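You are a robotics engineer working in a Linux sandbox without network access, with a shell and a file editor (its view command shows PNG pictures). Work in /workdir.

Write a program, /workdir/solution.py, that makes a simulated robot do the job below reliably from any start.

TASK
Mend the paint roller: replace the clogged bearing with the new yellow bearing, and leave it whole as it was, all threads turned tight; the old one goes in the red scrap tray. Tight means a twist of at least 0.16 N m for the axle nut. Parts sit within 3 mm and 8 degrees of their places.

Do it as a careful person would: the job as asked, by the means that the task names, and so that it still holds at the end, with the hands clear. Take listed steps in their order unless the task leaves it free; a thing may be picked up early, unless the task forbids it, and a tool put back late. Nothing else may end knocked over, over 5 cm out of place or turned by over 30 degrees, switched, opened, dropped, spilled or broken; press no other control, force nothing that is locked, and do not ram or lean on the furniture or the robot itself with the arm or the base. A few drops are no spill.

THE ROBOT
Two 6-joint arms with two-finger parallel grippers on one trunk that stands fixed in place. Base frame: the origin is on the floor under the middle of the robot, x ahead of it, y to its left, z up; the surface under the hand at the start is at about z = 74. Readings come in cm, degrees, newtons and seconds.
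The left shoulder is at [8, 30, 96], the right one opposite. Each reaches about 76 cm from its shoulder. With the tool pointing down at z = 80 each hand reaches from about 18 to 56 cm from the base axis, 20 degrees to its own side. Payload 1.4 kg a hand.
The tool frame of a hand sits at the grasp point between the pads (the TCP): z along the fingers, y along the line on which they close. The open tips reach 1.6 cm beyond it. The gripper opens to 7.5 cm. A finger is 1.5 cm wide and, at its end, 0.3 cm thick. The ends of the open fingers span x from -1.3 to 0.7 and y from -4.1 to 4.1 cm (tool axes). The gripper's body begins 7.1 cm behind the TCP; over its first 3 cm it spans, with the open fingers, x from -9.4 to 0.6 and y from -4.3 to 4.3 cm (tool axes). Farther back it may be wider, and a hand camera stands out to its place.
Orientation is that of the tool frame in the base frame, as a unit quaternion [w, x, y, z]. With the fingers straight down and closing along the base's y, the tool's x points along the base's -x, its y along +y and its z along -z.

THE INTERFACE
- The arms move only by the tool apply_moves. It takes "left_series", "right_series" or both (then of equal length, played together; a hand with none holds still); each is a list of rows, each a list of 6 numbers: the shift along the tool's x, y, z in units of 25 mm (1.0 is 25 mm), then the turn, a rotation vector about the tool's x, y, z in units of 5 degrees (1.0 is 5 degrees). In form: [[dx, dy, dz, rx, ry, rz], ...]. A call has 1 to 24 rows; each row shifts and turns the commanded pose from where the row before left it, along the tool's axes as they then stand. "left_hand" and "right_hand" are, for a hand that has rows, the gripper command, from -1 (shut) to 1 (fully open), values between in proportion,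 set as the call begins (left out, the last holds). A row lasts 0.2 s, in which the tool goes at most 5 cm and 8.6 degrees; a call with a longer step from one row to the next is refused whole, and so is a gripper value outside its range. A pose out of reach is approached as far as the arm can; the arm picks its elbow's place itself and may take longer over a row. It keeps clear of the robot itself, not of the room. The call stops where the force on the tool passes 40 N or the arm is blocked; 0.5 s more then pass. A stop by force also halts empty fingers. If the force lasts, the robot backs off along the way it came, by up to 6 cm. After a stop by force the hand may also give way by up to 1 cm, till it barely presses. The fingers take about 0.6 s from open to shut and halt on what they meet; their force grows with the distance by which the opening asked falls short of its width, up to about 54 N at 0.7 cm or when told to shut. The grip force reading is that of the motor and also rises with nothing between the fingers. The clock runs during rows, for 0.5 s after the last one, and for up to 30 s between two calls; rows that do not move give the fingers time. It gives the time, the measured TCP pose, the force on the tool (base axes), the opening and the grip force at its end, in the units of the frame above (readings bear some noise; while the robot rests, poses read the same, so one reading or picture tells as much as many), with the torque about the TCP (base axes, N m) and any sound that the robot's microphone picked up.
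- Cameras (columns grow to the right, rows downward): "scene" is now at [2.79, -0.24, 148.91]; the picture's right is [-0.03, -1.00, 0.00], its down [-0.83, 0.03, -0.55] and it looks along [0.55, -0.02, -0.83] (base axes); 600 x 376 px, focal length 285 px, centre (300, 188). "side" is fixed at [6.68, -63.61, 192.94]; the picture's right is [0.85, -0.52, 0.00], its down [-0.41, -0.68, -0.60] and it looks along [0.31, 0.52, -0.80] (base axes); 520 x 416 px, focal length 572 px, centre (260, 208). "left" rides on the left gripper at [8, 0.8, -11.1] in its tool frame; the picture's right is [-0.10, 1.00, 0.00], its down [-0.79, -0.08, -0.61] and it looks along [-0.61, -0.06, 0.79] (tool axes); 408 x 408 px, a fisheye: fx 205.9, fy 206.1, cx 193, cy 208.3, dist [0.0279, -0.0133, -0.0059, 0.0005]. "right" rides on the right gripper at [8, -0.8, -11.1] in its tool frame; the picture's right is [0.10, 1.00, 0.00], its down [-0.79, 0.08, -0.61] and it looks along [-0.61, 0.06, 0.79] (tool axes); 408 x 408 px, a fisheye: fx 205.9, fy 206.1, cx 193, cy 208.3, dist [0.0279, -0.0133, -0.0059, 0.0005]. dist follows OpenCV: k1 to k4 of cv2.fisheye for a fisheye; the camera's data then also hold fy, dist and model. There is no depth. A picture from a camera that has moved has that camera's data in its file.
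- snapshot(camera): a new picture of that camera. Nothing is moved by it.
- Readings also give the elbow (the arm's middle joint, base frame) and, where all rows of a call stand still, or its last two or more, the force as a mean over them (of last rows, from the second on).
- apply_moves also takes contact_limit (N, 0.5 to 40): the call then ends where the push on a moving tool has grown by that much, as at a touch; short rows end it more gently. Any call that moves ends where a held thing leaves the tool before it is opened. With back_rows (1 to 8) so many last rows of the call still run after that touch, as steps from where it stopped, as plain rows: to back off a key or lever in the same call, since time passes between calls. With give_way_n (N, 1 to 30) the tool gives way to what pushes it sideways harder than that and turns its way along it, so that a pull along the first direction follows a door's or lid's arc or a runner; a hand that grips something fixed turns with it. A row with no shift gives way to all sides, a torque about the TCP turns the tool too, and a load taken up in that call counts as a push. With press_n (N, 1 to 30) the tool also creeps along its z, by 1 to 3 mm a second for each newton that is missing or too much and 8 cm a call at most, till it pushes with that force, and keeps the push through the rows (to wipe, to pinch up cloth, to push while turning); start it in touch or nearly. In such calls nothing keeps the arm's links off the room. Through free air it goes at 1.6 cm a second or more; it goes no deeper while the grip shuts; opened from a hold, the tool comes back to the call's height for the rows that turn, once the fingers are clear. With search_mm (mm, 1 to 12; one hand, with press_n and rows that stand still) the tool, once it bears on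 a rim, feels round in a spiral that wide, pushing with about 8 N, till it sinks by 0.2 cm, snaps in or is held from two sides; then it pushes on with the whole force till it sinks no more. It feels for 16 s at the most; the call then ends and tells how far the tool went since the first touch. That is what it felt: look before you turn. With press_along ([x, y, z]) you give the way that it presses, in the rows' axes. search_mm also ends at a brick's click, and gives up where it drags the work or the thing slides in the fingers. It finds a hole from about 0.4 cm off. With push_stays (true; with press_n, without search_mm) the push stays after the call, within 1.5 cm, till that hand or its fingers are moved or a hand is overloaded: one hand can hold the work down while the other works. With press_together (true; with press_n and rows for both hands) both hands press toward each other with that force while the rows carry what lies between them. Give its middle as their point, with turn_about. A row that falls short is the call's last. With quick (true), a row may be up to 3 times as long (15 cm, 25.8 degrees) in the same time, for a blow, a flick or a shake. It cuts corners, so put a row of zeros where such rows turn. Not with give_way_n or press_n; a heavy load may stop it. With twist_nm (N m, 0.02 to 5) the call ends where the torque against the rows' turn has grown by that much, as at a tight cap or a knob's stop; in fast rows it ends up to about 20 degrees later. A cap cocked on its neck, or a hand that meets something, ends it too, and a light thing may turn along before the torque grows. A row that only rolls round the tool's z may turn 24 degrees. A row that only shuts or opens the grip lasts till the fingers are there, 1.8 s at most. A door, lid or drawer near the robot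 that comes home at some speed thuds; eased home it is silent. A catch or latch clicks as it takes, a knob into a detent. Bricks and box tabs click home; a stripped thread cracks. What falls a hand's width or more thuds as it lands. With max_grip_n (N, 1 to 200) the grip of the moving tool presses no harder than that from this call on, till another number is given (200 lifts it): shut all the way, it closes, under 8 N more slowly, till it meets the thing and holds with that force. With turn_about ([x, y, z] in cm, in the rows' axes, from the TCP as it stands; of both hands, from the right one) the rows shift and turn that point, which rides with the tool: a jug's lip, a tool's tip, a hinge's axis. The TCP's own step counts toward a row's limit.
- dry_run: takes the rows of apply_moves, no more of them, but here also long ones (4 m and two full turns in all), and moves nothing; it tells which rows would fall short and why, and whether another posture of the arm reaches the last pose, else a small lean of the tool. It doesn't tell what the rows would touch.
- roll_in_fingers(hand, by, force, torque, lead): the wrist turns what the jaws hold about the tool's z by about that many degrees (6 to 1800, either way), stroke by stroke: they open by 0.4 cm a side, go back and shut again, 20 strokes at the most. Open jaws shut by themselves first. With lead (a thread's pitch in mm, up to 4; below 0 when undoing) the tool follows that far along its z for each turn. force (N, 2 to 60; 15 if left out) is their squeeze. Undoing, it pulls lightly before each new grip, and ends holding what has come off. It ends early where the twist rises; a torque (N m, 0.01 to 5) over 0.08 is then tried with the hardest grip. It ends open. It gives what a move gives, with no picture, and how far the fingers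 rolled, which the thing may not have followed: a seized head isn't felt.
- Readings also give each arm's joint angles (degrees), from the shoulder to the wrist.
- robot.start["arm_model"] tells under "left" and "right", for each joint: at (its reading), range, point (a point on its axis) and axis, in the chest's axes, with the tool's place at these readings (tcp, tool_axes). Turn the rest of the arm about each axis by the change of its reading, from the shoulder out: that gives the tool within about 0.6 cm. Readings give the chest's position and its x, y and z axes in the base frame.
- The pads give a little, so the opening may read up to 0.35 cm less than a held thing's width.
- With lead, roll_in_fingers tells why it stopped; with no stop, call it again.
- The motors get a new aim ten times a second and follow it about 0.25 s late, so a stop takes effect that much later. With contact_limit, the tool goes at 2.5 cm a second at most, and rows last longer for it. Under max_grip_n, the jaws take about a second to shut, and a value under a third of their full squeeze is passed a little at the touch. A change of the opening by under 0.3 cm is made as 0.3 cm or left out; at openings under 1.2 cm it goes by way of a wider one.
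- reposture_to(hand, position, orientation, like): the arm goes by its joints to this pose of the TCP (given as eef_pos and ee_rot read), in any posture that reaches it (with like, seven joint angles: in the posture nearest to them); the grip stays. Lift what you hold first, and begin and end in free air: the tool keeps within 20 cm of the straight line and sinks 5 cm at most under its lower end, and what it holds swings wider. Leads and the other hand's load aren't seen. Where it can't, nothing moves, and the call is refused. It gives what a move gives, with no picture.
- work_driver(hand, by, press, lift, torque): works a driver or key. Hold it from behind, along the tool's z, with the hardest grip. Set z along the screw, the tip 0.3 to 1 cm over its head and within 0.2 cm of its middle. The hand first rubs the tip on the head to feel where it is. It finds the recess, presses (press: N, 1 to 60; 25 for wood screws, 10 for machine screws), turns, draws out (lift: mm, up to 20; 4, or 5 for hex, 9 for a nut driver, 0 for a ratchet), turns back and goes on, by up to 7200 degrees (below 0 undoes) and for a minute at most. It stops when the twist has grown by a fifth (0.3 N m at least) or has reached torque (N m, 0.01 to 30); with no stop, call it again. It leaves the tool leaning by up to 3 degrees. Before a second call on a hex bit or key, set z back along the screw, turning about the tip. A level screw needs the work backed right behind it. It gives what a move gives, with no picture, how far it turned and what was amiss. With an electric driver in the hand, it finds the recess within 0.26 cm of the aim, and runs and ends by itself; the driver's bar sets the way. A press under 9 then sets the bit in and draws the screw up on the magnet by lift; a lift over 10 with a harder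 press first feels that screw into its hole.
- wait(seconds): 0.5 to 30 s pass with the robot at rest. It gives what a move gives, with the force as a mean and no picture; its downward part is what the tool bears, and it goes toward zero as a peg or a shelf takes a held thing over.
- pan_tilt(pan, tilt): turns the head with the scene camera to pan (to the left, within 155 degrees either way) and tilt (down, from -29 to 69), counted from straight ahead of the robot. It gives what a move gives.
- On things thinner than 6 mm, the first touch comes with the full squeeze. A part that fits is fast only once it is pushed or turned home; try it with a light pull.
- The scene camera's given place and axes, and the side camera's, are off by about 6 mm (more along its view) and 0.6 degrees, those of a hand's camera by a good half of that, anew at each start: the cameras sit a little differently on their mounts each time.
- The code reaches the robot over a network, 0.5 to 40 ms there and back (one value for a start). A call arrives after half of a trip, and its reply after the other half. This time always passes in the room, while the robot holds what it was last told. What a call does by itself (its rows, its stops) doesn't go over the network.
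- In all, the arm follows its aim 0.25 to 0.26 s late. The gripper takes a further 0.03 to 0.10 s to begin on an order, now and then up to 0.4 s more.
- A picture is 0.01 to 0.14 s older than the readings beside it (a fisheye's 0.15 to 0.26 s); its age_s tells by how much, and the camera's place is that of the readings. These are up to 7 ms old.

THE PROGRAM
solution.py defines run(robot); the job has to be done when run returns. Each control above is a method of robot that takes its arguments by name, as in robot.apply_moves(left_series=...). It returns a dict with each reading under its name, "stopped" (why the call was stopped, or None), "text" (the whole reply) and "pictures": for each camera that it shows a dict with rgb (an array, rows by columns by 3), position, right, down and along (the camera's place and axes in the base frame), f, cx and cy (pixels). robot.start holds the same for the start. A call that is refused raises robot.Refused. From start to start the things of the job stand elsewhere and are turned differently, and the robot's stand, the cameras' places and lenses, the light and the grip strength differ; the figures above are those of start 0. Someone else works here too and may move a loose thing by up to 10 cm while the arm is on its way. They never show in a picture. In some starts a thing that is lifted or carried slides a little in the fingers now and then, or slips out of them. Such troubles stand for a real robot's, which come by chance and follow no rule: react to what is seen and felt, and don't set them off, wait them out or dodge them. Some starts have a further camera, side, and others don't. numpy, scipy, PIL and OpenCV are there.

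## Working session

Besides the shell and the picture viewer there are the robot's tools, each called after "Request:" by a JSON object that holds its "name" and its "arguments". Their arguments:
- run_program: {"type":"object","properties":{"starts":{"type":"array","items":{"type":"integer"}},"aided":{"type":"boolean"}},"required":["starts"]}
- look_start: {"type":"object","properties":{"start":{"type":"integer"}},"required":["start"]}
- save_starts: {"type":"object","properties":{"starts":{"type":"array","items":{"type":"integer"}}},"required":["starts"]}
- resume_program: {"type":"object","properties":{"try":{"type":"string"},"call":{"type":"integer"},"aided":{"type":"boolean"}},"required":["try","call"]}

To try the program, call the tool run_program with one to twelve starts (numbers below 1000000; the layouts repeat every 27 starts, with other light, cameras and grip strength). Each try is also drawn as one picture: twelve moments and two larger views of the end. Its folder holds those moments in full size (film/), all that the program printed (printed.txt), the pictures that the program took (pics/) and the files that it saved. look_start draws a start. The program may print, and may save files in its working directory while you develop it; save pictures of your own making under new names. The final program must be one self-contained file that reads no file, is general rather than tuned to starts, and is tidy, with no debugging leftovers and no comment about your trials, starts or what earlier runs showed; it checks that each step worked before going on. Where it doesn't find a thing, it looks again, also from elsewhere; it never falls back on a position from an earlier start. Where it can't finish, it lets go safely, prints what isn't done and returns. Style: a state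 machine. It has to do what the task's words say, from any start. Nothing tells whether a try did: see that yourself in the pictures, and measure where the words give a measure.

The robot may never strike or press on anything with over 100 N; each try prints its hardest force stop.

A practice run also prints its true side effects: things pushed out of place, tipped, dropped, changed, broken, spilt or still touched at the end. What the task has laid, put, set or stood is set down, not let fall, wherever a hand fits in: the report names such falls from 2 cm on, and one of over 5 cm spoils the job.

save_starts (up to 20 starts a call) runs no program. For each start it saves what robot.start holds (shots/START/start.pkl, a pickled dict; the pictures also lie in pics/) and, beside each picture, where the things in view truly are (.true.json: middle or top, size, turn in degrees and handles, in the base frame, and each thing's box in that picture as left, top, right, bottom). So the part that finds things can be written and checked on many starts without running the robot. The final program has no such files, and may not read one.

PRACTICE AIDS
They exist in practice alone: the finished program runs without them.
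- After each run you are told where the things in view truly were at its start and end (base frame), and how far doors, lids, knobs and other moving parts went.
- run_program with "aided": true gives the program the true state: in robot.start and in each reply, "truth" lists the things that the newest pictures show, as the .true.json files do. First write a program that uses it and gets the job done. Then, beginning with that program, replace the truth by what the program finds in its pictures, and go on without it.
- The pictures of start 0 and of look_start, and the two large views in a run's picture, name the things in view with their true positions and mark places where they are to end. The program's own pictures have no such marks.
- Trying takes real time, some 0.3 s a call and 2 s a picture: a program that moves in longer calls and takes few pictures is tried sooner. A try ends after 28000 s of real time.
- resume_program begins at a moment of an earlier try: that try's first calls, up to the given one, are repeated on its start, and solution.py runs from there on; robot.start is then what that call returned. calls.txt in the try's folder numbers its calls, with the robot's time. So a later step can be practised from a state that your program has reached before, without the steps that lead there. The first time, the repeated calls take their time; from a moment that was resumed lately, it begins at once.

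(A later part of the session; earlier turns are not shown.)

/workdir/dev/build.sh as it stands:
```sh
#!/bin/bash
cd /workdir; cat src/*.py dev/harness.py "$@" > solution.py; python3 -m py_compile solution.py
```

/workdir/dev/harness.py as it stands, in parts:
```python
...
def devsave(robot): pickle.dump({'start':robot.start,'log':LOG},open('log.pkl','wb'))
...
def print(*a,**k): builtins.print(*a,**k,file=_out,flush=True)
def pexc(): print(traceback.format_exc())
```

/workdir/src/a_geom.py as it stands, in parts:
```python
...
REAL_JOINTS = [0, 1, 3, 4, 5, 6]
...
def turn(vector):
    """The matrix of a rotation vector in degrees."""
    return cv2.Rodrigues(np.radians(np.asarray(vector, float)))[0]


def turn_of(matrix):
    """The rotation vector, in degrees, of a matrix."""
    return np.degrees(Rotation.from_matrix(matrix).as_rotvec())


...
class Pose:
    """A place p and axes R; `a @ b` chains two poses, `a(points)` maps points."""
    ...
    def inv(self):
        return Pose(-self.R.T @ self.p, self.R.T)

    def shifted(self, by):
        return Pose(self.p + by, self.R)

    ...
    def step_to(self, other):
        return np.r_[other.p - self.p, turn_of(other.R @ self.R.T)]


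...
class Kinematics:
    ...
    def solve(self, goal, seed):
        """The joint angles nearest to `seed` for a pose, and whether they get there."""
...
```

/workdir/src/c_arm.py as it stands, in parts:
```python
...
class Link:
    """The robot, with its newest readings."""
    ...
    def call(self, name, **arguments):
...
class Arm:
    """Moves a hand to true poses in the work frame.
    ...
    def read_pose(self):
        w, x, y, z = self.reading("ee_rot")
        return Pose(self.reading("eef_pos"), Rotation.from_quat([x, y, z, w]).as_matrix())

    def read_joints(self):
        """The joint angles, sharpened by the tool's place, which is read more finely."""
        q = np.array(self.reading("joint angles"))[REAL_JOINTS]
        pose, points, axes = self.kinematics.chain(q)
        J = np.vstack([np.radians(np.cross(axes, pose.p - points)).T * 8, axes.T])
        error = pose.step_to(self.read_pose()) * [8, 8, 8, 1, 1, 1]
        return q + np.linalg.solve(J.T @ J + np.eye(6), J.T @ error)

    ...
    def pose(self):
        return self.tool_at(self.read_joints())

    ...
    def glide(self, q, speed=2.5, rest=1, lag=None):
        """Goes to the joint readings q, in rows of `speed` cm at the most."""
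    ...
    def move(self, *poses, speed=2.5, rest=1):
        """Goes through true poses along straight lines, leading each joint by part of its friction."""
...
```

```bash
cd /workdir && cat > dev/lag.py <<'EOF'
import sys,pickle
for f in ('a_geom',): exec(open(f'/workdir/src/{f}.py').read())
np.set_printoptions(precision=2, suppress=True, linewidth=220)
L=pickle.load(open(sys.argv[1]+'/log.pkl','rb')); a,b=int(sys.argv[2]),int(sys.argv[3]); h=sys.argv[4] if len(sys.argv)>4 else 'left'
def rp(r):
    w,x,y,z=r[h+'_ee_rot']; return Pose(r[h+'_eef_pos'],Rotation.from_quat([x,y,z,w]).as_matrix())
K=Kinematics(L['start'],h)
n=0; C=rp(L['start'])
for x in L['log']:
    if x[0]!='call': continue
    n+=1
    _,name,k,r=x
    s=k.get(h+'_series')
    for row in s or []: C=C@Pose(np.array(row[:3])*2.5,turn(np.array(row[3:])*5))
    if not a<=n<=b or name in('snapshot','wait','pan_tilt'): continue
    q=np.array(r[h+'_joint angles'])[REAL_JOINTS]
    qc,ok=K.solve(C,q); qr,_=K.solve(rp(r),q)
    print(n,len(s or []),'q',q,'cmd-q',qc-q,'ik(read)-q',qr-q,'fk-read',rp(r).step_to(K.pose(q)))
EOF
python3 dev/lag.py runs/008_start10 1 60 | cut -c1-220; python3 dev/lag.py runs/008_start10 176 196 | cut -c1-220;  python3 dev/lag.py runs/008_start10 280 316 | cut -c1-220
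```

```text
1 5 q [ 0.4 17.4 89.8 72.2 89.8 -0.4] cmd-q [-0.09 -0.93 -0.3   0.31 -0.03  0.02] ik(read)-q [ 0.03  0.06  0.01  0.07 -0.03  0.03] fk-read [ 0.04  0.03  0.03  0.03 -0.14  0.  ]
3 5 q [11.6 12.3 93.2 60.  90.3  0.6] cmd-q [ 0.23 -0.98  0.47 -0.52  0.3   0.57] ik(read)-q [ 0.01 -0.01 -0.04  0.03 -0.01  0.1 ] fk-read [-0.    0.02 -0.02  0.04  0.02 -0.09]
6 10 q [ 5.4 14.7 93.  60.4 88.  45.4] cmd-q [-0.19  0.19  0.98 -0.89 -0.65  0.63] ik(read)-q [ 0.08 -0.07  0.09  0.05  0.13  0.13] fk-read [ 0.06  0.02  0.01 -0.1  -0.06 -0.08]
9 18 q [ 16.2  14.7  93.5  60.   90.3 -43.3] cmd-q [ 0.17 -1.02  0.47 -0.52  0.12 -0.49] ik(read)-q [ 0.01 -0.01 -0.    0.07 -0.06  0.07] fk-read [ 0.04  0.02 -0.    0.05 -0.07 -0.04]
12 10 q [10.9 21.2 85.8 64.6 88.9  0.9] cmd-q [-0.13  0.66 -0.71  0.55 -0.27  0.45] ik(read)-q [-0.05  0.06 -0.03  0.07 -0.02 -0.1 ] fk-read [ 0.01 -0.04  0.02 -0.01 -0.09  0.05]
15 3 q [10.3 34.2 72.1 73.1 88.8  0.7] cmd-q [-0.36  0.78 -0.9   0.86 -0.35 -0.38] ik(read)-q [-0.04 -0.14  0.21 -0.16 -0.01 -0.07] fk-read [ 0.01 -0.03  0.    0.02  0.09  0.03]
16 1 q [10.2 34.2 72.1 73.3 88.9  0.6] cmd-q [-0.35  0.95 -1.25  1.08 -0.41 -0.3 ] ik(read)-q [-0.09 -0.02  0.08 -0.   -0.14 -0.  ] fk-read [ 0.03 -0.02  0.01  0.13 -0.08 -0.09]
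17 1 q [10.2 34.6 71.2 73.9 88.8  0.6] cmd-q [-0.34  0.8  -0.92  0.69 -0.3  -0.28] ik(read)-q [-0.07 -0.09  0.09 -0.05 -0.04  0.02] fk-read [ 0.01 -0.03 -0.02  0.05  0.04 -0.09]
18 1 q [10.2 34.6 71.2 73.8 88.8  0.6] cmd-q [-0.33  0.69 -0.58  0.58 -0.25 -0.26] ik(read)-q [-0.06 -0.11  0.13 -0.07 -0.03  0.03] fk-read [ 0.01 -0.03 -0.02  0.04  0.06 -0.09]
19 1 q [10.2 34.5 71.2 73.7 88.8  0.6] cmd-q [-0.33  0.61 -0.05  0.54 -0.2  -0.25] ik(read)-q [-0.07  0.01  0.09  0.04 -0.03  0.01] fk-read [ 0.05 -0.05  0.04  0.   -0.14 -0.08]
20 1 q [10.1 34.5 71.3 74.  88.8  0.6] cmd-q [-0.21  0.38  0.57  0.15 -0.16 -0.23] ik(read)-q [-0.01 -0.02  0.   -0.02 -0.05 -0.03] fk-read [-0.01  0.01 -0.01  0.05  0.02  0.01]
21 1 q [10.1 34.5 72.3 73.9 88.8  0.6] cmd-q [-0.17  0.14  0.28 -0.17 -0.07 -0.19] ik(read)-q [ 0.    0.06 -0.05  0.09 -0.03 -0.03] fk-read [ 0.02  0.01  0.01  0.01 -0.11  0.03]
22 1 q [10.1 34.5 72.3 73.8 88.9  0.6] cmd-q [-0.14 -0.16 -0.15 -0.59 -0.12 -0.16] ik(read)-q [ 0.04 -0.02  0.07 -0.06  0.    0.02] fk-read [ 0.01  0.03  0.01 -0.    0.01  0.02]
23 1 q [10.  34.5 71.8 73.6 88.8  0.6] cmd-q [-0.02 -0.45 -0.34 -0.51 -0.04 -0.14] ik(read)-q [ 0.09 -0.05  0.04  0.01  0.05  0.09] fk-read [ 0.03  0.05 -0.02 -0.05  0.02  0.  ]
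24 1 q [10.1 34.4 71.7 73.5 88.9  0.6] cmd-q [-0.03 -0.4  -0.32 -0.42 -0.11 -0.14] ik(read)-q [-0.02  0.02  0.03  0.02 -0.02 -0.03] fk-read [ 0.02 -0.01  0.02  0.01 -0.07  0.01]
25 1 q [10.1 34.5 71.7 73.5 88.9  0.6] cmd-q [ 0.02 -0.51 -0.34 -0.34 -0.13 -0.1 ] ik(read)-q [ 0.04 -0.03 -0.    0.   -0.02  0.03] fk-read [ 0.    0.04 -0.02  0.03  0.03  0.01]
28 3 q [10.2 34.5 71.7 73.5 88.9  0.6] cmd-q [-0.08 -0.51 -0.34 -0.34 -0.13 -0.1 ] ik(read)-q [-0.04 -0.03 -0.05  0.05 -0.02  0.03] fk-read [-0.01 -0.02 -0.04  0.03  0.03 -0.08]
29 14 q [ 16.6  27.9  86.6  65.8  88.9 -68. ] cmd-q [ 0.13 -1.04  0.34 -0.41  0.23 -0.49] ik(read)-q [-0.06  0.01  0.   -0.02 -0.04 -0.04] fk-read [-0.01 -0.03  0.01  0.04 -0.   -0.03]
30 1 q [ 16.5  27.9  86.5  65.8  88.9 -68. ] cmd-q [ 0.21 -1.3   0.16 -0.33  0.31 -0.63] ik(read)-q [ 0.   -0.01  0.02  0.09 -0.04  0.02] fk-read [ 0.05 -0.   -0.    0.01 -0.1  -0.01]
31 1 q [ 16.5  27.4  86.5  65.8  88.9 -68.5] cmd-q [ 0.22 -1.17 -0.2  -0.32  0.45 -0.38] ik(read)-q [ 0.02 -0.04  0.01 -0.04  0.02  0.05] fk-read [-0.01  0.01 -0.02 -0.    0.07 -0.03]
36 3 q [ 16.5  27.4  86.5  66.   88.8 -68.5] cmd-q [ 0.22 -1.17 -0.2  -0.52  0.55 -0.38] ik(read)-q [-0.07 -0.02 -0.04  0.1   0.02 -0.12] fk-read [ 0.   -0.05 -0.03 -0.03 -0.03  0.05]
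37 1 q [ 16.5  27.4  86.5  66.   88.8 -68.5] cmd-q [ 0.22 -1.17 -0.2  -0.52  0.55 -0.38] ik(read)-q [-0.07 -0.02 -0.04  0.1   0.02 -0.12] fk-read [ 0.   -0.05 -0.03 -0.03 -0.03  0.05]
38 24 q [ 4.4 29.3 83.6 66.6 89.3 57.7] cmd-q [ 0.06 -0.71  0.48 -0.08  0.    0.82] ik(read)-q [-0.04 -0.04 -0.04  0.01 -0.03  0.  ] fk-read [-0.02 -0.01 -0.04  0.03  0.07 -0.04]
39 3 q [ 3.9 27.5 86.2 65.9 89.6 68.8] cmd-q [-0.02 -0.69  0.56 -0.27 -0.29  0.68] ik(read)-q [ 0.06  0.02 -0.05 -0.01  0.    0.  ] fk-read [-0.02  0.04 -0.01 -0.    0.03  0.06]
40 3 q [ 4.  27.5 86.1 66.3 89.5 69. ] cmd-q [ 0.02 -0.94 -1.78  1.66 -0.84  0.48] ik(read)-q [ 0.01 -0.01 -0.03  0.12  0.08  0.  ] fk-read [ 0.03 -0.02 -0.02 -0.09 -0.07  0.  ]
43 2 q [ 4.  27.5 86.2 65.9 89.5 69. ] cmd-q [ 0.08 -0.59  0.78 -0.27 -1.01  0.57] ik(read)-q [ 0.06 -0.    0.07 -0.01  0.04  0.06] fk-read [ 0.03  0.03  0.03 -0.04 -0.05  0.  ]
44 3 q [ 4.  27.5 86.6 65.9 89.4 69.1] cmd-q [ 0.08 -0.59  0.38 -0.27 -0.91  0.47] ik(read)-q [ 0.05  0.04 -0.08  0.04  0.02 -0.06] fk-read [-0.01  0.02 -0.   -0.02  0.    0.1 ]
45 24 q [ 15.8  29.8  83.6  67.1  88.6 -57.3] cmd-q [ 0.39 -1.3   0.72 -0.58 -0.1  -0.28] ik(read)-q [ 0.03  0.03 -0.08  0.08  0.   -0.04] fk-read [-0.    0.02 -0.02 -0.01 -0.03  0.07]
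46 3 q [ 16.5  27.9  86.3  66.2  88.6 -68. ] cmd-q [ 0.27 -1.2   0.71 -0.58 -0.1  -0.54] ik(read)-q [ 0.01 -0.06  0.01 -0.01 -0.1   0.02] fk-read [ 0.01  0.04 -0.03  0.11  0.03 -0.01]
47 1 q [ 16.6  27.3  86.8  65.8  88.7 -68.3] cmd-q [ 0.19 -0.93  0.24 -0.26  0.09 -0.44] ik(read)-q [-0.02 -0.09  0.12 -0.04 -0.04 -0.01] fk-read [ 0.03 -0.01 -0.01  0.04  0.01 -0.01]
48 1 q [ 16.6  27.3  86.8  65.9  88.7 -68.3] cmd-q [ 0.17 -0.81 -0.12 -0.16  0.24 -0.39] ik(read)-q [-0.03 -0.12  0.14 -0.13 -0.04 -0.02] fk-read [ 0.   -0.01 -0.01  0.07  0.1  -0.01]
49 1 q [ 16.6  27.3  86.7  65.9  88.7 -68.5] cmd-q [ 0.16 -0.62 -0.57  0.09  0.49 -0.14] ik(read)-q [-0.02 -0.02  0.05  0.05  0.01  0.02] fk-read [ 0.04 -0.03  0.01 -0.04 -0.08 -0.04]
50 1 q [ 16.6  27.4  85.7  65.9  89.2 -68.4] cmd-q [ 0.15 -0.45 -0.29  0.2   0.33  0.06] ik(read)-q [ 0.04 -0.1   0.06  0.01  0.04 -0.01] fk-read [ 0.02  0.01 -0.04 -0.03  0.04  0.05]
51 1 q [ 16.4  27.4  85.7  66.1  89.1 -68.4] cmd-q [ 0.3  -0.18  0.14  0.18  0.21  0.18] ik(read)-q [-0.07 -0.04  0.03  0.03 -0.12 -0.07] fk-read [ 0.02 -0.02 -0.    0.11 -0.06  0.  ]
52 1 q [ 16.6  27.3  86.1  66.   89.2 -68.4] cmd-q [ 0.24 -0.04  0.42  0.27  0.01  0.39] ik(read)-q [-0.    0.05  0.05 -0.02  0.03 -0.05] fk-read [ 0.01 -0.02  0.05 -0.05 -0.07  0.05]
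53 1 q [ 16.6  27.4  86.1  66.2  89.1 -68.2] cmd-q [ 0.22 -0.05  0.55  0.15 -0.25  0.55] ik(read)-q [ 0.03 -0.03  0.02  0.1   0.03  0.03] fk-read [ 0.05  0.   -0.02 -0.05 -0.07  0.01]
54 1 q [ 16.7  27.4  86.3  66.1  89.1 -68.1] cmd-q [ 0.07  0.01  0.57  0.13 -0.39  0.42] ik(read)-q [-0.05 -0.07  0.02  0.04  0.03 -0.06] fk-read [ 0.01 -0.05 -0.04 -0.02  0.02  0.01]
55 3 q [ 16.7  27.4  86.4  66.2  89.2 -67.9] cmd-q [ 0.07  0.01  0.47  0.03 -0.49  0.22] ik(read)-q [-0.06  0.01 -0.12  0.15 -0.08 -0.02] fk-read [ 0.   -0.02 -0.04  0.06 -0.06 -0.03]
56 1 q [ 16.7  27.4  86.4  66.2  89.2 -67.9] cmd-q [ 0.07  0.01  0.47  0.03 -0.49  0.22] ik(read)-q [-0.06  0.01 -0.12  0.15 -0.08 -0.02] fk-read [ 0.   -0.02 -0.04  0.06 -0.06 -0.03]
57 24 q [ 4.2 28.4 84.6 66.7 88.9 63. ] cmd-q [-0.07 -0.73  0.85 -0.48 -0.4   0.85] ik(read)-q [ 0.08 -0.05  0.14  0.02 -0.02  0.11] fk-read [ 0.07  0.06  0.02  0.01 -0.11 -0.02]
58 2 q [ 4.  27.4 86.2 66.2 88.9 69.1] cmd-q [-0.14 -0.68  0.67 -0.44 -0.4   0.47] ik(read)-q [-0.03  0.02 -0.03  0.05 -0.07 -0.03] fk-read [ 0.01  0.   -0.    0.07 -0.05  0.01]
59 3 q [ 4.  27.4 86.1 66.6 88.9 69.1] cmd-q [-0.05 -0.92 -1.69  1.49 -0.36  0.47] ik(read)-q [-0.02  0.05 -0.1   0.11 -0.02 -0.03] fk-read [ 0.   -0.01 -0.01  0.02 -0.07  0.01]
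178 2 q [ 4.  28.6 83.8 68.6 89.3 69.1] cmd-q [-0.25 -2.12  2.44 -2.07 -0.57  0.19] ik(read)-q [ 0.04 -0.05  0.05  0.01 -0.05  0.03] fk-read [ 0.03  0.04 -0.02  0.05 -0.01  0.01]
179 3 q [ 4.  28.3 84.  68.1 89.3 69.1] cmd-q [-0.25 -1.82  2.24 -1.57 -0.57  0.19] ik(read)-q [-0.    0.07  0.01  0.05 -0.12 -0.01] fk-read [ 0.03  0.03  0.03  0.12 -0.14  0.01]
180 24 q [ 15.9  30.8  80.2  69.5  88.7 -57.2] cmd-q [ 0.18 -2.53  3.34 -2.07 -0.09 -0.59] ik(read)-q [ 0.01 -0.04  0.05 -0.02  0.01 -0.06] fk-read [ 0.01 -0.   -0.01 -0.    0.02  0.07]
181 3 q [ 16.4  28.6  83.4  68.2  88.5 -68.5] cmd-q [ 0.26 -2.14  2.84 -1.67  0.11 -0.25] ik(read)-q [-0.02  0.1   0.01  0.04  0.01 -0.02] fk-read [ 0.02 -0.02  0.06 -0.05 -0.14 -0.  ]
182 1 q [ 16.4  28.2  83.5  68.3  88.6 -68.5] cmd-q [ 0.32 -2.35  2.53 -1.91  0.41 -0.18] ik(read)-q [ 0.05  0.04 -0.1   0.1   0.01  0.06] fk-read [ 0.    0.03 -0.02 -0.02 -0.03 -0.01]
183 1 q [ 16.4  27.8  83.6  68.2  88.9 -68.5] cmd-q [ 0.32 -2.44  2.47 -1.7   0.64 -0.15] ik(read)-q [ 0.04 -0.13  0.13 -0.07 -0.03  0.05] fk-read [ 0.03  0.03 -0.02  0.05  0.06 -0.01]
184 1 q [ 16.5  27.4  83.7  68.2  89.  -68.5] cmd-q [ 0.24 -2.42  2.52 -1.8   0.64 -0.13] ik(read)-q [-0.01  0.03 -0.17  0.16  0.03  0.02] fk-read [-0.01 -0.01 -0.06 -0.03 -0.02 -0.04]
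185 1 q [ 16.5  27.4  83.7  68.2  89.  -68.5] cmd-q [ 0.21 -2.53  2.54 -1.78  0.63 -0.08] ik(read)-q [-0.02  0.   -0.13  0.15  0.03  0.01] fk-read [-0.   -0.02 -0.06 -0.03 -0.02 -0.04]
186 1 q [ 16.4  27.3  83.6  68.3  89.  -68.5] cmd-q [ 0.3  -2.59  2.66 -1.87  0.62 -0.04] ik(read)-q [-0.01 -0.12  0.14 -0.1  -0.07  0.01] fk-read [ 0.02  0.01 -0.01  0.09  0.06 -0.01]
187 1 q [ 16.5  27.1  83.6  68.3  89.  -68.4] cmd-q [ 0.23 -2.44  2.62 -1.81  0.66 -0.1 ] ik(read)-q [ 0.04  0.03  0.04 -0.    0.03  0.05] fk-read [ 0.03  0.01  0.03 -0.05 -0.06 -0.02]
188 1 q [ 16.5  27.1  83.6  68.3  89.  -68.4] cmd-q [ 0.18 -2.39  2.62 -1.81  0.66 -0.14] ik(read)-q [ 0.02  0.04 -0.02  0.05  0.03  0.03] fk-read [ 0.02 -0.    0.01 -0.05 -0.06 -0.02]
189 1 q [ 16.4  27.1  83.6  68.3  89.  -68.5] cmd-q [ 0.24 -2.34  2.6  -1.8   0.66 -0.07] ik(read)-q [0.03 0.02 0.01 0.04 0.03 0.04] fk-read [ 0.03  0.01  0.01 -0.05 -0.06 -0.02]
190 1 q [ 16.4  27.   83.7  68.3  89.  -68.5] cmd-q [ 0.27 -2.14  2.51 -1.8   0.67 -0.04] ik(read)-q [-0.02  0.02 -0.04 -0.01 -0.02 -0.01] fk-read [-0.02 -0.   -0.01  0.03  0.03 -0.02]
191 1 q [ 16.5  27.   83.8  68.2  89.1 -68.5] cmd-q [ 0.22 -1.81  2.46 -1.75  0.58  0.01] ik(read)-q [ 0.04  0.07 -0.1   0.05  0.03  0.07] fk-read [-0.01  0.02 -0.   -0.04 -0.01 -0.04]
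192 3 q [ 16.6  27.   83.8  69.1  89.1 -68.4] cmd-q [ 0.12 -1.81  2.46 -2.65  0.58 -0.09] ik(read)-q [-0.05  0.03 -0.02  0.03 -0.03 -0.1 ] fk-read [-0.01 -0.03  0.01  0.01 -0.04  0.05]
193 1 q [ 16.6  27.   83.8  69.1  89.1 -68.4] cmd-q [ 0.12 -1.81  2.46 -2.65  0.58 -0.09] ik(read)-q [-0.05  0.03 -0.02  0.03 -0.03 -0.1 ] fk-read [-0.01 -0.03  0.01  0.01 -0.04  0.05]
194 24 q [ 4.2 28.8 81.4 70.3 89.  62.4] cmd-q [-0.19 -1.39  3.31 -3.18  0.38  1.22] ik(read)-q [ 0.07 -0.   -0.07  0.03  0.01  0.02] fk-read [-0.02  0.04 -0.03 -0.01  0.05  0.05]
195 2 q [ 3.9 27.7 83.  69.6 88.9 68.5] cmd-q [-0.17 -1.25  3.13 -2.94  0.48  0.85] ik(read)-q [ 0.03 -0.   -0.04  0.07  0.   -0.05] fk-read [ 0.02  0.02 -0.02 -0.   -0.03  0.08]
196 3 q [ 4.  27.7 82.9 69.9 89.  68.7] cmd-q [-0.24 -1.46  0.74 -0.9   0.38  0.65] ik(read)-q [ 0.06  0.05 -0.11  0.12  0.02  0.03] fk-read [ 0.01  0.03 -0.02 -0.02 -0.06  0.03]
280 3 q [ 4.2 27.7 81.  70.6 89.  69. ] cmd-q [-0.32 -1.5   2.21 -1.28 -0.45  0.29] ik(read)-q [-0.04  0.02  0.02  0.   -0.08  0.01] fk-read [ 0.01 -0.    0.01  0.08 -0.04 -0.04]
283 3 q [ 4.1 27.7 79.5 71.7 89.  69.4] cmd-q [-0.47 -1.63  2.76 -1.31 -0.06 -0.05] ik(read)-q [ 0.07  0.08 -0.06  0.08  0.03  0.03] fk-read [ 0.01  0.04  0.02 -0.04 -0.09  0.04]
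286 3 q [ 4.  27.7 78.6 72.8 89.  69.3] cmd-q [-0.39 -1.72  2.45 -1.08  0.01 -0.37] ik(read)-q [ 0.    0.05 -0.01  0.11 -0.01 -0.04] fk-read [ 0.05  0.    0.02  0.   -0.15  0.04]
289 3 q [ 4.  27.7 76.7 74.8 89.  69.3] cmd-q [-0.38 -1.83  2.7  -1.28 -0.01 -0.6 ] ik(read)-q [ 0.   -0.03  0.02 -0.11 -0.04 -0.04] fk-read [-0.03  0.01 -0.01  0.05  0.11  0.04]
292 14 q [10.3 30.7 72.1 72.3 89.2  0.6] cmd-q [-0.04 -2.6   3.7  -2.05 -0.56 -0.65] ik(read)-q [ 0.06  0.09 -0.04  0.06  0.1   0.03] fk-read [ 0.01  0.01  0.04 -0.12 -0.09  0.02]
295 12 q [25.  44.  82.3 53.4 89.   5.1] cmd-q [ 0.07  0.12  2.85 -2.32 -0.54  0.02] ik(read)-q [ 0.02 -0.02 -0.04  0.05 -0.11 -0.  ] fk-read [ 0.02  0.04 -0.03  0.1  -0.05  0.02]
298 3 q [25.  47.  85.2 47.2 88.9  5.2] cmd-q [-0.23  0.36  2.75 -2.25 -0.47  0.36] ik(read)-q [ 0.01  0.01 -0.03  0.1   0.05  0.01] fk-read [ 0.02 -0.01 -0.01 -0.08 -0.05  0.  ]
299 1 q [25.  47.1 85.2 47.2 89.   5.2] cmd-q [-0.24  0.08  2.57 -1.77 -0.65  0.41] ik(read)-q [ 0.01 -0.06  0.09 -0.05 -0.05  0.01] fk-read [ 0.02  0.02 -0.01  0.06 -0.    0.  ]
300 1 q [24.8 47.1 85.2 47.2 88.7  5.2] cmd-q [-0.07 -0.35  2.58 -1.81 -0.54  0.45] ik(read)-q [ 0.06 -0.14  0.16 -0.1   0.03 -0.03] fk-read [ 0.03  0.02 -0.03  0.01  0.08  0.09]
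301 1 q [24.9 47.1 85.2 47.2 88.7  5.3] cmd-q [-0.08 -0.93  2.6  -1.79 -0.46  0.44] ik(read)-q [ 0.02 -0.15  0.15 -0.09  0.03  0.04] fk-read [ 0.02  0.   -0.04  0.01  0.08 -0.02]
302 1 q [24.8 47.  85.2 47.3 88.8  5.3] cmd-q [ 0.07 -1.44  2.59 -1.89 -0.43  0.4 ] ik(read)-q [ 0.01 -0.03  0.02 -0.07 -0.07 -0.06] fk-read [-0.01  0.03 -0.01  0.1   0.04  0.08]
303 1 q [25.  46.8 85.2 47.1 88.7  5.4] cmd-q [ 0.05 -1.81  2.54 -1.64 -0.28  0.29] ik(read)-q [-0.02 -0.02 -0.01 -0.02  0.01  0.01] fk-read [-0.02 -0.   -0.01  0.01  0.04 -0.03]
304 1 q [25.  46.8 85.2 47.2 88.8  5.4] cmd-q [ 0.05 -1.83  2.55 -1.93 -0.25  0.14] ik(read)-q [-0.02 -0.07  0.09 -0.14  0.02  0.  ] fk-read [-0.03 -0.01 -0.01  0.03  0.11 -0.03]
305 1 q [25.  46.8 85.2 47.1 88.8  5.4] cmd-q [ 0.06 -1.86  2.56 -1.75 -0.25 -0.1 ] ik(read)-q [-0.02 -0.04  0.    0.02  0.02  0.  ] fk-read [-0.01 -0.02 -0.02 -0.01  0.02 -0.03]
306 1 q [24.9 46.8 85.2 47.1 88.8  5.1] cmd-q [ 0.16 -1.87  2.56 -1.8  -0.24 -0.09] ik(read)-q [ 0.03 -0.07 -0.01  0.07  0.02  0.03] fk-read [ 0.01  0.01 -0.05 -0.01  0.02 -0.  ]
307 1 q [25.1 46.8 85.2 47.1 88.8  5.2] cmd-q [ 0.01 -1.85  2.56 -1.77 -0.22 -0.08] ik(read)-q [-0.04 -0.02 -0.05  0.06  0.02 -0.05] fk-read [-0.03 -0.03 -0.03 -0.01  0.02  0.01]
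308 1 q [25.  46.8 85.2 47.1 88.8  5.2] cmd-q [ 0.05 -1.85  2.55 -1.8  -0.22 -0.02] ik(read)-q [ 0.01 -0.04 -0.02  0.05  0.02 -0.1 ] fk-read [-0.01 -0.   -0.03 -0.01  0.02  0.11]
311 2 q [25.1 46.9 85.2 46.9 88.8  5.1] cmd-q [ 0.22 -0.26  2.76 -2.39 -0.39  0.02] ik(read)-q [ 0.02 -0.16  0.16 -0.16 -0.03 -0.  ] fk-read [-0.01  0.03 -0.04  0.1   0.13  0.02]
312 2 q [25.2 47.3 85.5 45.9 88.8  5.2] cmd-q [ 0.11  0.29  2.55 -1.71 -0.4   0.03] ik(read)-q [-0.04  0.04 -0.05  0.03 -0.   -0.06] fk-read [-0.02 -0.02  0.01 -0.01 -0.02  0.02]
313 2 q [25.1 48.1 85.8 45.6 88.6  5.2] cmd-q [ 0.15  0.07  2.35 -1.73 -0.23  0.06] ik(read)-q [-0.01  0.02 -0.09  0.08 -0.01 -0.14] fk-read [-0.03 -0.01 -0.02  0.01 -0.    0.13]
314 2 q [25.  48.3 85.8 45.5 88.7  5.2] cmd-q [ 0.28  0.03  2.44 -1.95 -0.18  0.14] ik(read)-q [ 0.07 -0.02  0.01  0.05 -0.03 -0.04] fk-read [ 0.04  0.04 -0.01  0.01 -0.05  0.12]
```

```bash
cd /workdir && python3 dev/lag.py runs/008_start10 1 320 | awk '$2==24 || $2==14' | sed -e 's/ik(read).*//' | cut -c1-220; sed -n 36,48p runs/008_start10/calls.txt | cut -c1-300
```

```text
29 14 q [ 16.6  27.9  86.6  65.8  88.9 -68. ] cmd-q [ 0.13 -1.04  0.34 -0.41  0.23 -0.49] 
38 24 q [ 4.4 29.3 83.6 66.6 89.3 57.7] cmd-q [ 0.06 -0.71  0.48 -0.08  0.    0.82] 
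45 24 q [ 15.8  29.8  83.6  67.1  88.6 -57.3] cmd-q [ 0.39 -1.3   0.72 -0.58 -0.1  -0.28] 
57 24 q [ 4.2 28.4 84.6 66.7 88.9 63. ] cmd-q [-0.07 -0.73  0.85 -0.48 -0.4   0.85] 
64 24 q [ 15.6  29.7  83.8  67.2  88.9 -57.2] cmd-q [ 0.51 -1.26  0.42 -0.54  0.02 -0.34] 
78 24 q [ 4.1 28.4 84.4 67.  88.9 63.2] cmd-q [-0.05 -0.78  0.94 -0.63  0.05  0.68] 
85 24 q [ 15.8  29.9  83.2  67.5  89.1 -57.3] cmd-q [ 0.38 -1.46  0.92 -0.74  0.03 -0.28] 
91 24 q [ 4.2 28.7 84.3 67.1 88.8 63.2] cmd-q [-0.08 -1.09  0.94 -0.63  0.14  0.65] 
98 24 q [ 15.8  30.   82.5  68.1  89.3 -57.4] cmd-q [ 0.32 -1.6   1.52 -1.21  0.17 -0.19] 
103 24 q [ 4.2 28.8 83.9 67.6 88.8 63.2] cmd-q [-0.14 -1.22  1.24 -0.99  0.34  0.64] 
110 24 q [ 15.5  30.1  82.1  68.3  89.4 -57.2] cmd-q [ 0.51 -1.77  1.82 -1.25  0.14 -0.42] 
115 24 q [ 4.2 28.9 83.3 68.3 88.6 62.8] cmd-q [-0.26 -1.4   1.75 -1.53  0.69  1.  ] 
122 24 q [ 15.4  30.2  81.6  68.7  89.1 -57.5] cmd-q [ 0.57 -1.86  2.23 -1.64  0.49 -0.16] 
131 24 q [ 4.  29.1 83.1 68.4 88.8 63. ] cmd-q [-0.09 -1.59  1.85 -1.62  0.36  0.76] 
138 24 q [ 15.5  30.3  81.4  68.7  89.2 -57.2] cmd-q [ 0.49 -1.98  2.32 -1.53  0.33 -0.49] 
152 24 q [ 3.9 29.6 83.  68.1 89.  62.7] cmd-q [ 0.02 -2.12  1.86 -1.22  0.11  1.02] 
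159 24 q [ 15.8  30.4  81.1  68.9  88.9 -57.4] cmd-q [ 0.31 -2.13  2.53 -1.54 -0.16 -0.37] 
173 24 q [ 4.2 29.9 81.9 69.5 89.1 62.9] cmd-q [-0.16 -2.49  2.9  -2.45 -0.04  0.75] 
180 24 q [ 15.9  30.8  80.2  69.5  88.7 -57.2] cmd-q [ 0.18 -2.53  3.34 -2.07 -0.09 -0.59] 
194 24 q [ 4.2 28.8 81.4 70.3 89.  62.4] cmd-q [-0.19 -1.39  3.31 -3.18  0.38  1.22] 
201 24 q [ 15.8  30.6  80.5  69.   89.  -57.1] cmd-q [ 0.24 -2.31  2.93 -1.62  0.48 -0.67] 
215 24 q [ 4.  29.2 81.2 70.1 89.3 62.6] cmd-q [-0.03 -1.77  3.4  -3.02  0.18  1.04] 
222 24 q [ 15.8  30.8  79.8  69.6  88.6 -57.4] cmd-q [ 0.33 -2.53  3.53 -2.09  0.01 -0.39] 
236 24 q [ 4.3 29.  81.3 69.9 89.7 62.7] cmd-q [-0.24 -1.6   3.22 -2.69 -0.33  0.92] 
243 24 q [ 16.1  30.8  79.6  69.7  88.6 -57.1] cmd-q [ 0.07 -2.58  3.6  -2.09 -0.07 -0.71] 
257 24 q [ 4.2 28.8 80.9 70.4 89.6 62.9] cmd-q [-0.1  -1.45  3.49 -3.1  -0.29  0.7 ] 
264 24 q [ 16.1  30.7  79.6  69.9  88.6 -57.2] cmd-q [ 0.13 -2.47  3.5  -2.16 -0.09 -0.64] 
278 24 q [ 4.4 28.5 80.9 70.3 89.4 62.9] cmd-q [-0.25 -1.15  3.4  -2.87 -0.34  0.67] 
292 14 q [10.3 30.7 72.1 72.3 89.2  0.6] cmd-q [-0.04 -2.6   3.7  -2.05 -0.56 -0.65] 
36 36.3 s apply_moves
37 37.0 s apply_moves
38 42.4 s apply_moves
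39 43.5 s apply_moves
40 44.6 s apply_moves
41 45.6 s wait
42 45.6 s snapshot
43 46.6 s apply_moves
44 48.0 s apply_moves
45 53.3 s apply_moves
46 54.4 s apply_moves
47 55.1 s apply_moves
48 55.9 s apply_moves
```

```bash
cd /workdir && cat > dev/lag2.py <<'EOF'
import sys,pickle
for f in ('a_geom',): exec(open(f'/workdir/src/{f}.py').read())
np.set_printoptions(precision=2, suppress=True, linewidth=220)
L=pickle.load(open(sys.argv[1]+'/log.pkl','rb')); h='left'
def rp(r):
    w,x,y,z=r[h+'_ee_rot']; return Pose(r[h+'_eef_pos'],Rotation.from_quat([x,y,z,w]).as_matrix())
K=Kinematics(L['start'],h)
def stepper(mode):
    def f(C,row):
        row=np.array(row,float)
        if mode.startswith('round'): row=np.round(row,int(mode[5:]))
        s,R=row[:3]*2.5,turn(row[3:]*5)
        if mode=='after': return C@Pose(R@s,R)
        if mode=='mid': return C@Pose(turn(row[3:]*2.5)@s,R)
        if mode=='euler': return C@Pose(s,Rotation.from_euler('xyz',row[3:]*5,degrees=True).as_matrix())
        return C@Pose(s,R)
    return f
for mode in ('plain','after','mid','round2','round3','euler'):
    f=stepper(mode); n=0; C=rp(L['start']); out=[]
    for x in L['log']:
        if x[0]!='call': continue
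        n+=1
        _,name,k,r=x
        s=k.get(h+'_series')
        for row in s or []: C=f(C,row)
        if s and len(s)==24:
            out.append(rp(r).step_to(C))
    print(mode); print(np.array(out)[1::2][::2])
for x in L['log']:
    if x[0]=='call' and len(x[2].get('left_series',[]))==24: 
        print(np.array(x[2]['left_series']).round(3)[::3]); print(x[3]['text']); break
EOF
python3 dev/lag2.py runs/008_start10
```

```text
plain
[[-0.03 -0.26  0.48 -0.43 -1.12 -0.59]
 [ 0.01 -0.24  0.5  -0.24 -1.29 -0.58]
 [-0.18 -0.2   0.33 -0.22 -1.14 -0.87]
 [-0.3  -0.13  0.25 -0.02 -1.11 -0.92]
 [-0.49  0.01  0.16 -0.45 -1.19 -0.69]
 [-0.57 -0.05  0.09 -0.34 -1.12 -0.75]
 [-0.52  0.04  0.09 -0.54 -1.06 -0.89]]
after
[[-0.73 -0.21  0.59 -0.43 -1.12 -0.59]
 [-0.84 -0.13  0.66 -0.24 -1.29 -0.58]
 [-1.24 -0.02  0.51 -0.22 -1.14 -0.87]
 [-1.55  0.15  0.43 -0.02 -1.11 -0.92]
 [-1.96  0.44  0.37 -0.45 -1.19 -0.69]
 [-2.3   0.42  0.31 -0.34 -1.12 -0.75]
 [-2.51  0.54  0.35 -0.54 -1.06 -0.89]]
mid
[[-0.38 -0.23  0.53 -0.43 -1.12 -0.59]
 [-0.41 -0.19  0.58 -0.24 -1.29 -0.58]
 [-0.71 -0.11  0.42 -0.22 -1.14 -0.87]
 [-0.92  0.01  0.34 -0.02 -1.11 -0.92]
 [-1.22  0.23  0.27 -0.45 -1.19 -0.69]
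 [-1.43  0.19  0.2  -0.34 -1.12 -0.75]
 [-1.51  0.29  0.22 -0.54 -1.06 -0.89]]
round2
[[ 0.13 -0.47  0.46 -1.02 -1.33 -0.93]
 [ 0.16 -0.38  0.57 -0.75 -1.42  0.04]
 [-0.07 -0.33  0.34 -0.75 -1.03  0.72]
 [-0.25 -0.26  0.13 -0.48 -0.82  1.46]
 [-0.38 -0.16  0.1  -0.65 -1.08  2.71]
 [-0.61 -0.28  0.03 -0.6  -1.13  3.58]
 [-0.55 -0.24  0.16 -0.75 -1.53  4.3 ]]
round3
[[-0.04 -0.25  0.49 -0.42 -1.11 -0.64]
 [ 0.   -0.24  0.51 -0.24 -1.28 -0.66]
 [-0.18 -0.19  0.32 -0.16 -1.13 -0.99]
 [-0.31 -0.11  0.24  0.08 -1.05 -1.08]
 [-0.5   0.02  0.14 -0.33 -1.16 -0.9 ]
 [-0.58 -0.05  0.08 -0.25 -1.08 -1.  ]
 [-0.53  0.01  0.06 -0.46 -1.   -1.19]]
euler
[[-0.04 -0.33  0.49 -1.25 -1.13 -0.73]
 [ 0.01 -0.32  0.51 -0.99 -1.29 -0.71]
 [-0.18 -0.27  0.34 -1.03 -1.09 -0.98]
 [-0.3  -0.19  0.26 -0.84 -1.03 -1.03]
 [-0.49 -0.05  0.17 -1.11 -1.07 -0.8 ]
 [-0.57 -0.11  0.1  -1.14 -0.94 -0.83]
 [-0.52 -0.02  0.1  -1.49 -0.81 -0.95]]
[[ 0.13 -0.1   0.36  0.4   0.17 -1.39]
 [-0.    0.   -0.   -0.   -0.   -1.15]
 [-0.    0.   -0.    0.   -0.   -1.15]
 [-0.    0.   -0.    0.   -0.   -1.15]
 [-0.    0.   -0.    0.   -0.   -1.15]
 [ 0.05  0.01 -0.03  0.01 -0.03 -1.15]
 [-0.    0.   -0.   -0.   -0.   -1.15]
 [-0.    0.   -0.   -0.   -0.   -1.15]]
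clock: 42.4
left_eef_pos: [43.3, 23.22, 91.05]
left_ee_rot: [0.001, -0.449, 0.894, -0.008]
left_wrist_force: [6.9, -0.2, 1.8]
left_ft_torque: [-0.04, 0.13, -0.12]
left_width: 2.41
left_finger_force: 21.7
left_joint angles: [4.4, 29.3, 0.0, 83.6, 66.6, 89.3, 57.7]
left_elbow: [20.89, 28.91, 118.98]
right_eef_pos: [39.93, -29.64, 88.49]
right_ee_rot: [0.008, -0.007, 1.0, 0.004]
right_wrist_force: [0.5, 0.1, -0.8]
right_ft_torque: [0.01, -0.01, 0.02]
right_width: 7.5
right_finger_force: 0.1
right_joint angles: [0.4, 26.4, 0.0, 93.6, 59.1, 89.6, -0.4]
right_elbow: [19.81, -29.9, 119.59]
left joints allow a turn about the tool's z of: [180.0, -60.0]
chest position: [0.01, -0.0, 95.99]
chest axes: [[1.0, 0.0, 0.0], [0.0, 1.0, 0.0], [0.0, 0.0, 1.0]]
head pan, tilt: [-1.8, 45.0]
```

```bash
cd /workdir && cat > dev/e7.py <<'EOF'
def run(robot):
    try:
        link=Link(robot); a=Arm(link,'left'); a.board=Pose()
        a.move(a.pose.shifted([-3,0,7]))
        q0=a.aim.copy()
        def probe(tag):
            out=[]
            for s in (1,-1):
                a.glide(q0+s*np.array([4,4,4,4,4,4.]),speed=1.0); a.glide(q0,speed=.4); out.append(a.command-a.read_joints())
            print(tag,'bias',np.mean(out,0),'half',(out[0]-out[1])/2)
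        def raw(rows,**k): link.call('apply_moves',left_series=rows,**k)
        probe('start'); probe('again')
        for k in range(10):
            raw([[0,0,0,0,0,1.2]]*12); raw([[0,0,0,0,0,-1.2]]*24); raw([[0,0,0,0,0,1.2]]*12)
        probe('pure roll')
        for k in range(40): raw([[0,0,0,0,0,0]])
        probe('zeros')
        for k in range(10):
            raw([[0,0,0,0,0,0]]*3,left_hand=0.); raw([[0,0,0,0,0,0]]*3,left_hand=-1.,max_grip_n=25)
        probe('grip')
        P=a.kinematics.pose(q0)
        def roll(d): return Pose(P.p,P.R@turn([0,0,d]))
        for k in range(10):
            a.move(roll(75),speed=2); a.move(roll(-75),speed=2)
        a.move(P)
        probe('move roll')
        for k in range(20):
            a.move(P.shifted([0,0,.7]),speed=.4); a.move(P)
        probe('updown')
        for k in range(20):
            raw([[.002,0,0,0,0,0]]*10); raw([[-.02,0,0,0,0,0]])
        probe('tiny rows x')
        for k in range(20):
            raw([[.002,0,0,0,0,1.2]]*10); raw([[0,0,0,0,0,-1.2]]*10)
            C=Pose()
            for i in range(10): C=C@Pose([.005,0,0],turn([0,0,6]))
            raw([[*(-C.p/2.5),0,0,0]])
        probe('tiny rows in roll')
    except Exception: pexc()
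    finally: devsave(robot)
EOF
dev/build.sh dev/e7.py
```

```text
(no output)
```

Request:
{"name": "run_program", "arguments": {"starts": [10], "aided": true}}

```text
start 10: the program ran to its end; ended at 630 s after 307 calls; force stops 0; side effects: none; picture: runs/009_start10/film.png
truly, at the start (base frame, cm): new yellow bearing middle [43.2, 0.7, 75.7], turned 127.0 degrees; short roller sleeve middle [43.0, 23.0, 83.3], turned -90.0 degrees; black end bearing middle [43.0, 23.0, 88.3], turned -90.0 degrees; axle nut middle [43.0, 23.0, 89.7], turned -90.0 degrees; clogged bearing middle [43.0, 23.0, 78.7], turned -90.0 degrees; roller scrap top [51.0, -28.5, 75.3], turned -90.0 degrees; red scrap tray middle [51.0, -28.5, 76.0], turned -90.0 degrees; clamped roller frame middle [50.7, 23.0, 82.6], turned -90.0 degrees; roller work board middle [52.0, -3.0, 74.4], turned -90.0 degrees; wax pot middle [74.7, 32.0, 77.1], turned -90.0 degrees; green touch-up pot middle [74.7, 24.0, 77.5], turned -90.0 degrees
truly, at the end (base frame, cm): new yellow bearing middle [43.2, 0.7, 75.7], turned 127.0 degrees; short roller sleeve middle [43.0, 23.0, 83.3], turned -90.0 degrees; black end bearing middle [43.0, 23.0, 88.3], turned -90.0 degrees; axle nut middle [43.0, 23.0, 89.7], turned -90.0 degrees; clogged bearing middle [43.0, 23.0, 78.7], turned -90.0 degrees; roller scrap top [51.0, -28.5, 75.3], turned -90.0 degrees; red scrap tray middle [51.0, -28.5, 76.0], turned -90.0 degrees; clamped roller frame middle [50.7, 23.0, 82.6], turned -90.0 degrees; roller work board middle [52.0, -3.0, 74.4], turned -90.0 degrees; wax pot middle [74.7, 32.0, 77.1], turned -90.0 degrees; green touch-up pot middle [74.7, 24.0, 77.5], turned -90.0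 degrees
```

```bash
cd /workdir && cat runs/009*/out.txt | cut -c1-220
```

```text
start bias [ 0.14 -0.16 -0.09 -0.09  0.02  0.17] half [-0.34 -0.7  -0.39 -0.48 -0.75 -0.43]
again bias [ 0.13 -0.13 -0.25 -0.08  0.05  0.14] half [-0.36 -0.73 -0.43 -0.6  -0.45 -0.36]
pure roll bias [ 0.17 -0.24 -0.07 -0.01  0.02  0.03] half [-0.31 -0.88 -0.28 -0.49 -0.7  -0.46]
zeros bias [ 0.15 -0.27  0.08 -0.13  0.05  0.15] half [-0.17 -0.57 -0.49 -0.45 -0.58 -0.52]
grip bias [ 0.09 -0.1  -0.11  0.03 -0.04  0.13] half [-0.2  -0.38 -0.92 -0.16 -0.54 -0.38]
move roll bias [-0.16  0.7  -0.82 -0.25 -0.33 -0.39] half [-0.17 -0.74 -0.57 -0.56 -0.45 -0.4 ]
updown bias [ 0.06  0.28 -0.07 -0.64 -0.04 -0.05] half [-0.32 -1.01 -0.35 -0.64 -0.54 -0.44]
tiny rows x bias [-0.18  2.59 -3.36  0.08 -0.28 -0.18] half [-0.34 -0.61 -0.54 -0.36 -0.62 -0.58]
tiny rows in roll bias [ 0.81  4.57 -5.76  0.83 -0.15  0.68] half [-0.16 -0.85 -0.07 -0.56 -0.48 -0.37]
```

```bash
cd /workdir && cat > dev/e7.py <<'EOF'
def run(robot):
    try:
        link=Link(robot); a=Arm(link,'left'); a.board=Pose()
        a.move(a.pose.shifted([-3,0,7]))
        def raw(rows,**k):
            for i in range(0,len(rows),24): link.call('apply_moves',left_series=rows[i:i+24],**k)
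        def probe():
            raw([[.2,.2,.2,.5,.5,.5]]*2+[[-.1,-.1,-.1,-.25,-.25,-.25]]*4+[[0]*6])
            return a.read_pose()
        probe(); p=probe()
        def test(tag,row,back=None):
            nonlocal p
            row=np.array(row,float); n=int(np.clip(.24/np.abs(row[:3]).max() if np.abs(row[:3]).max()>0 else .5/np.abs(row[3:]).max(),10,120))
            if back is None: back=[0]*6
            rows=[]; C=Pose()
            for i in range(n):
                r=row+np.array(back)*(1 if i%2 else -1); rows.append(r.tolist()); C=C@Pose(r[:3]*2.5,turn(r[3:]*5))
            raw(rows); q=probe(); s=p.inv@q
            print(tag,row.round(4).tolist(),n,'sent',np.r_[C.p,turn_of(C.R)],'got',np.r_[s.p,turn_of(s.R)])
            s=q.inv@p
            raw([[*(s.p/2.5).tolist(),*(turn_of(s.R)/5).tolist()]]); p=probe()
        for v in (.002,.004,.006,.009,.012,.02): test('x',[v,0,0,0,0,0])
        for v in (.002,.004,.008): test('x with big y',[v,0,0,0,0,0],[0,.1,0,0,0,0])
        for v in (.002,.004,.008): test('x with big roll',[v,0,0,0,0,0],[0,0,0,0,0,.3])
        for v in (.002,.004,.008): test('x with big pitch',[v,0,0,0,0,0],[0,0,0,0,.3,0])
        for v in (.004,.008,.016,.03): test('ry',[0,0,0,0,v,0])
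        for v in (.004,.008,.016): test('ry with big y',[0,0,0,0,v,0],[0,.1,0,0,0,0])
        for v in (.004,.008,.016): test('ry with big roll',[0,0,0,0,v,0],[0,0,0,0,0,.3])
    except Exception: pexc()
    finally: devsave(robot)
EOF
dev/build.sh dev/e7.py
```

```text
(no output)
```

Request:
{"name": "run_program", "arguments": {"starts": [10], "aided": true}}

```text
start 10: the program ran to its end; ended at 471 s after 153 calls; force stops 0; side effects: none; picture: runs/010_start10/film.png
truly, at the start (base frame, cm): new yellow bearing middle [43.2, 0.7, 75.7], turned 127.0 degrees; short roller sleeve middle [43.0, 23.0, 83.3], turned -90.0 degrees; black end bearing middle [43.0, 23.0, 88.3], turned -90.0 degrees; axle nut middle [43.0, 23.0, 89.7], turned -90.0 degrees; clogged bearing middle [43.0, 23.0, 78.7], turned -90.0 degrees; roller scrap top [51.0, -28.5, 75.3], turned -90.0 degrees; red scrap tray middle [51.0, -28.5, 76.0], turned -90.0 degrees; clamped roller frame middle [50.7, 23.0, 82.6], turned -90.0 degrees; roller work board middle [52.0, -3.0, 74.4], turned -90.0 degrees; wax pot middle [74.7, 32.0, 77.1], turned -90.0 degrees; green touch-up pot middle [74.7, 24.0, 77.5], turned -90.0 degrees
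truly, at the end (base frame, cm): new yellow bearing middle [43.2, 0.7, 75.7], turned 127.0 degrees; short roller sleeve middle [43.0, 23.0, 83.3], turned -90.0 degrees; black end bearing middle [43.0, 23.0, 88.3], turned -90.0 degrees; axle nut middle [43.0, 23.0, 89.7], turned -90.0 degrees; clogged bearing middle [43.0, 23.0, 78.7], turned -90.0 degrees; roller scrap top [51.0, -28.5, 75.3], turned -90.0 degrees; red scrap tray middle [51.0, -28.5, 76.0], turned -90.0 degrees; clamped roller frame middle [50.7, 23.0, 82.6], turned -90.0 degrees; roller work board middle [52.0, -3.0, 74.4], turned -90.0 degrees; wax pot middle [74.7, 32.0, 77.1], turned -90.0 degrees; green touch-up pot middle [74.7, 24.0, 77.5], turned -90.0 degrees
```

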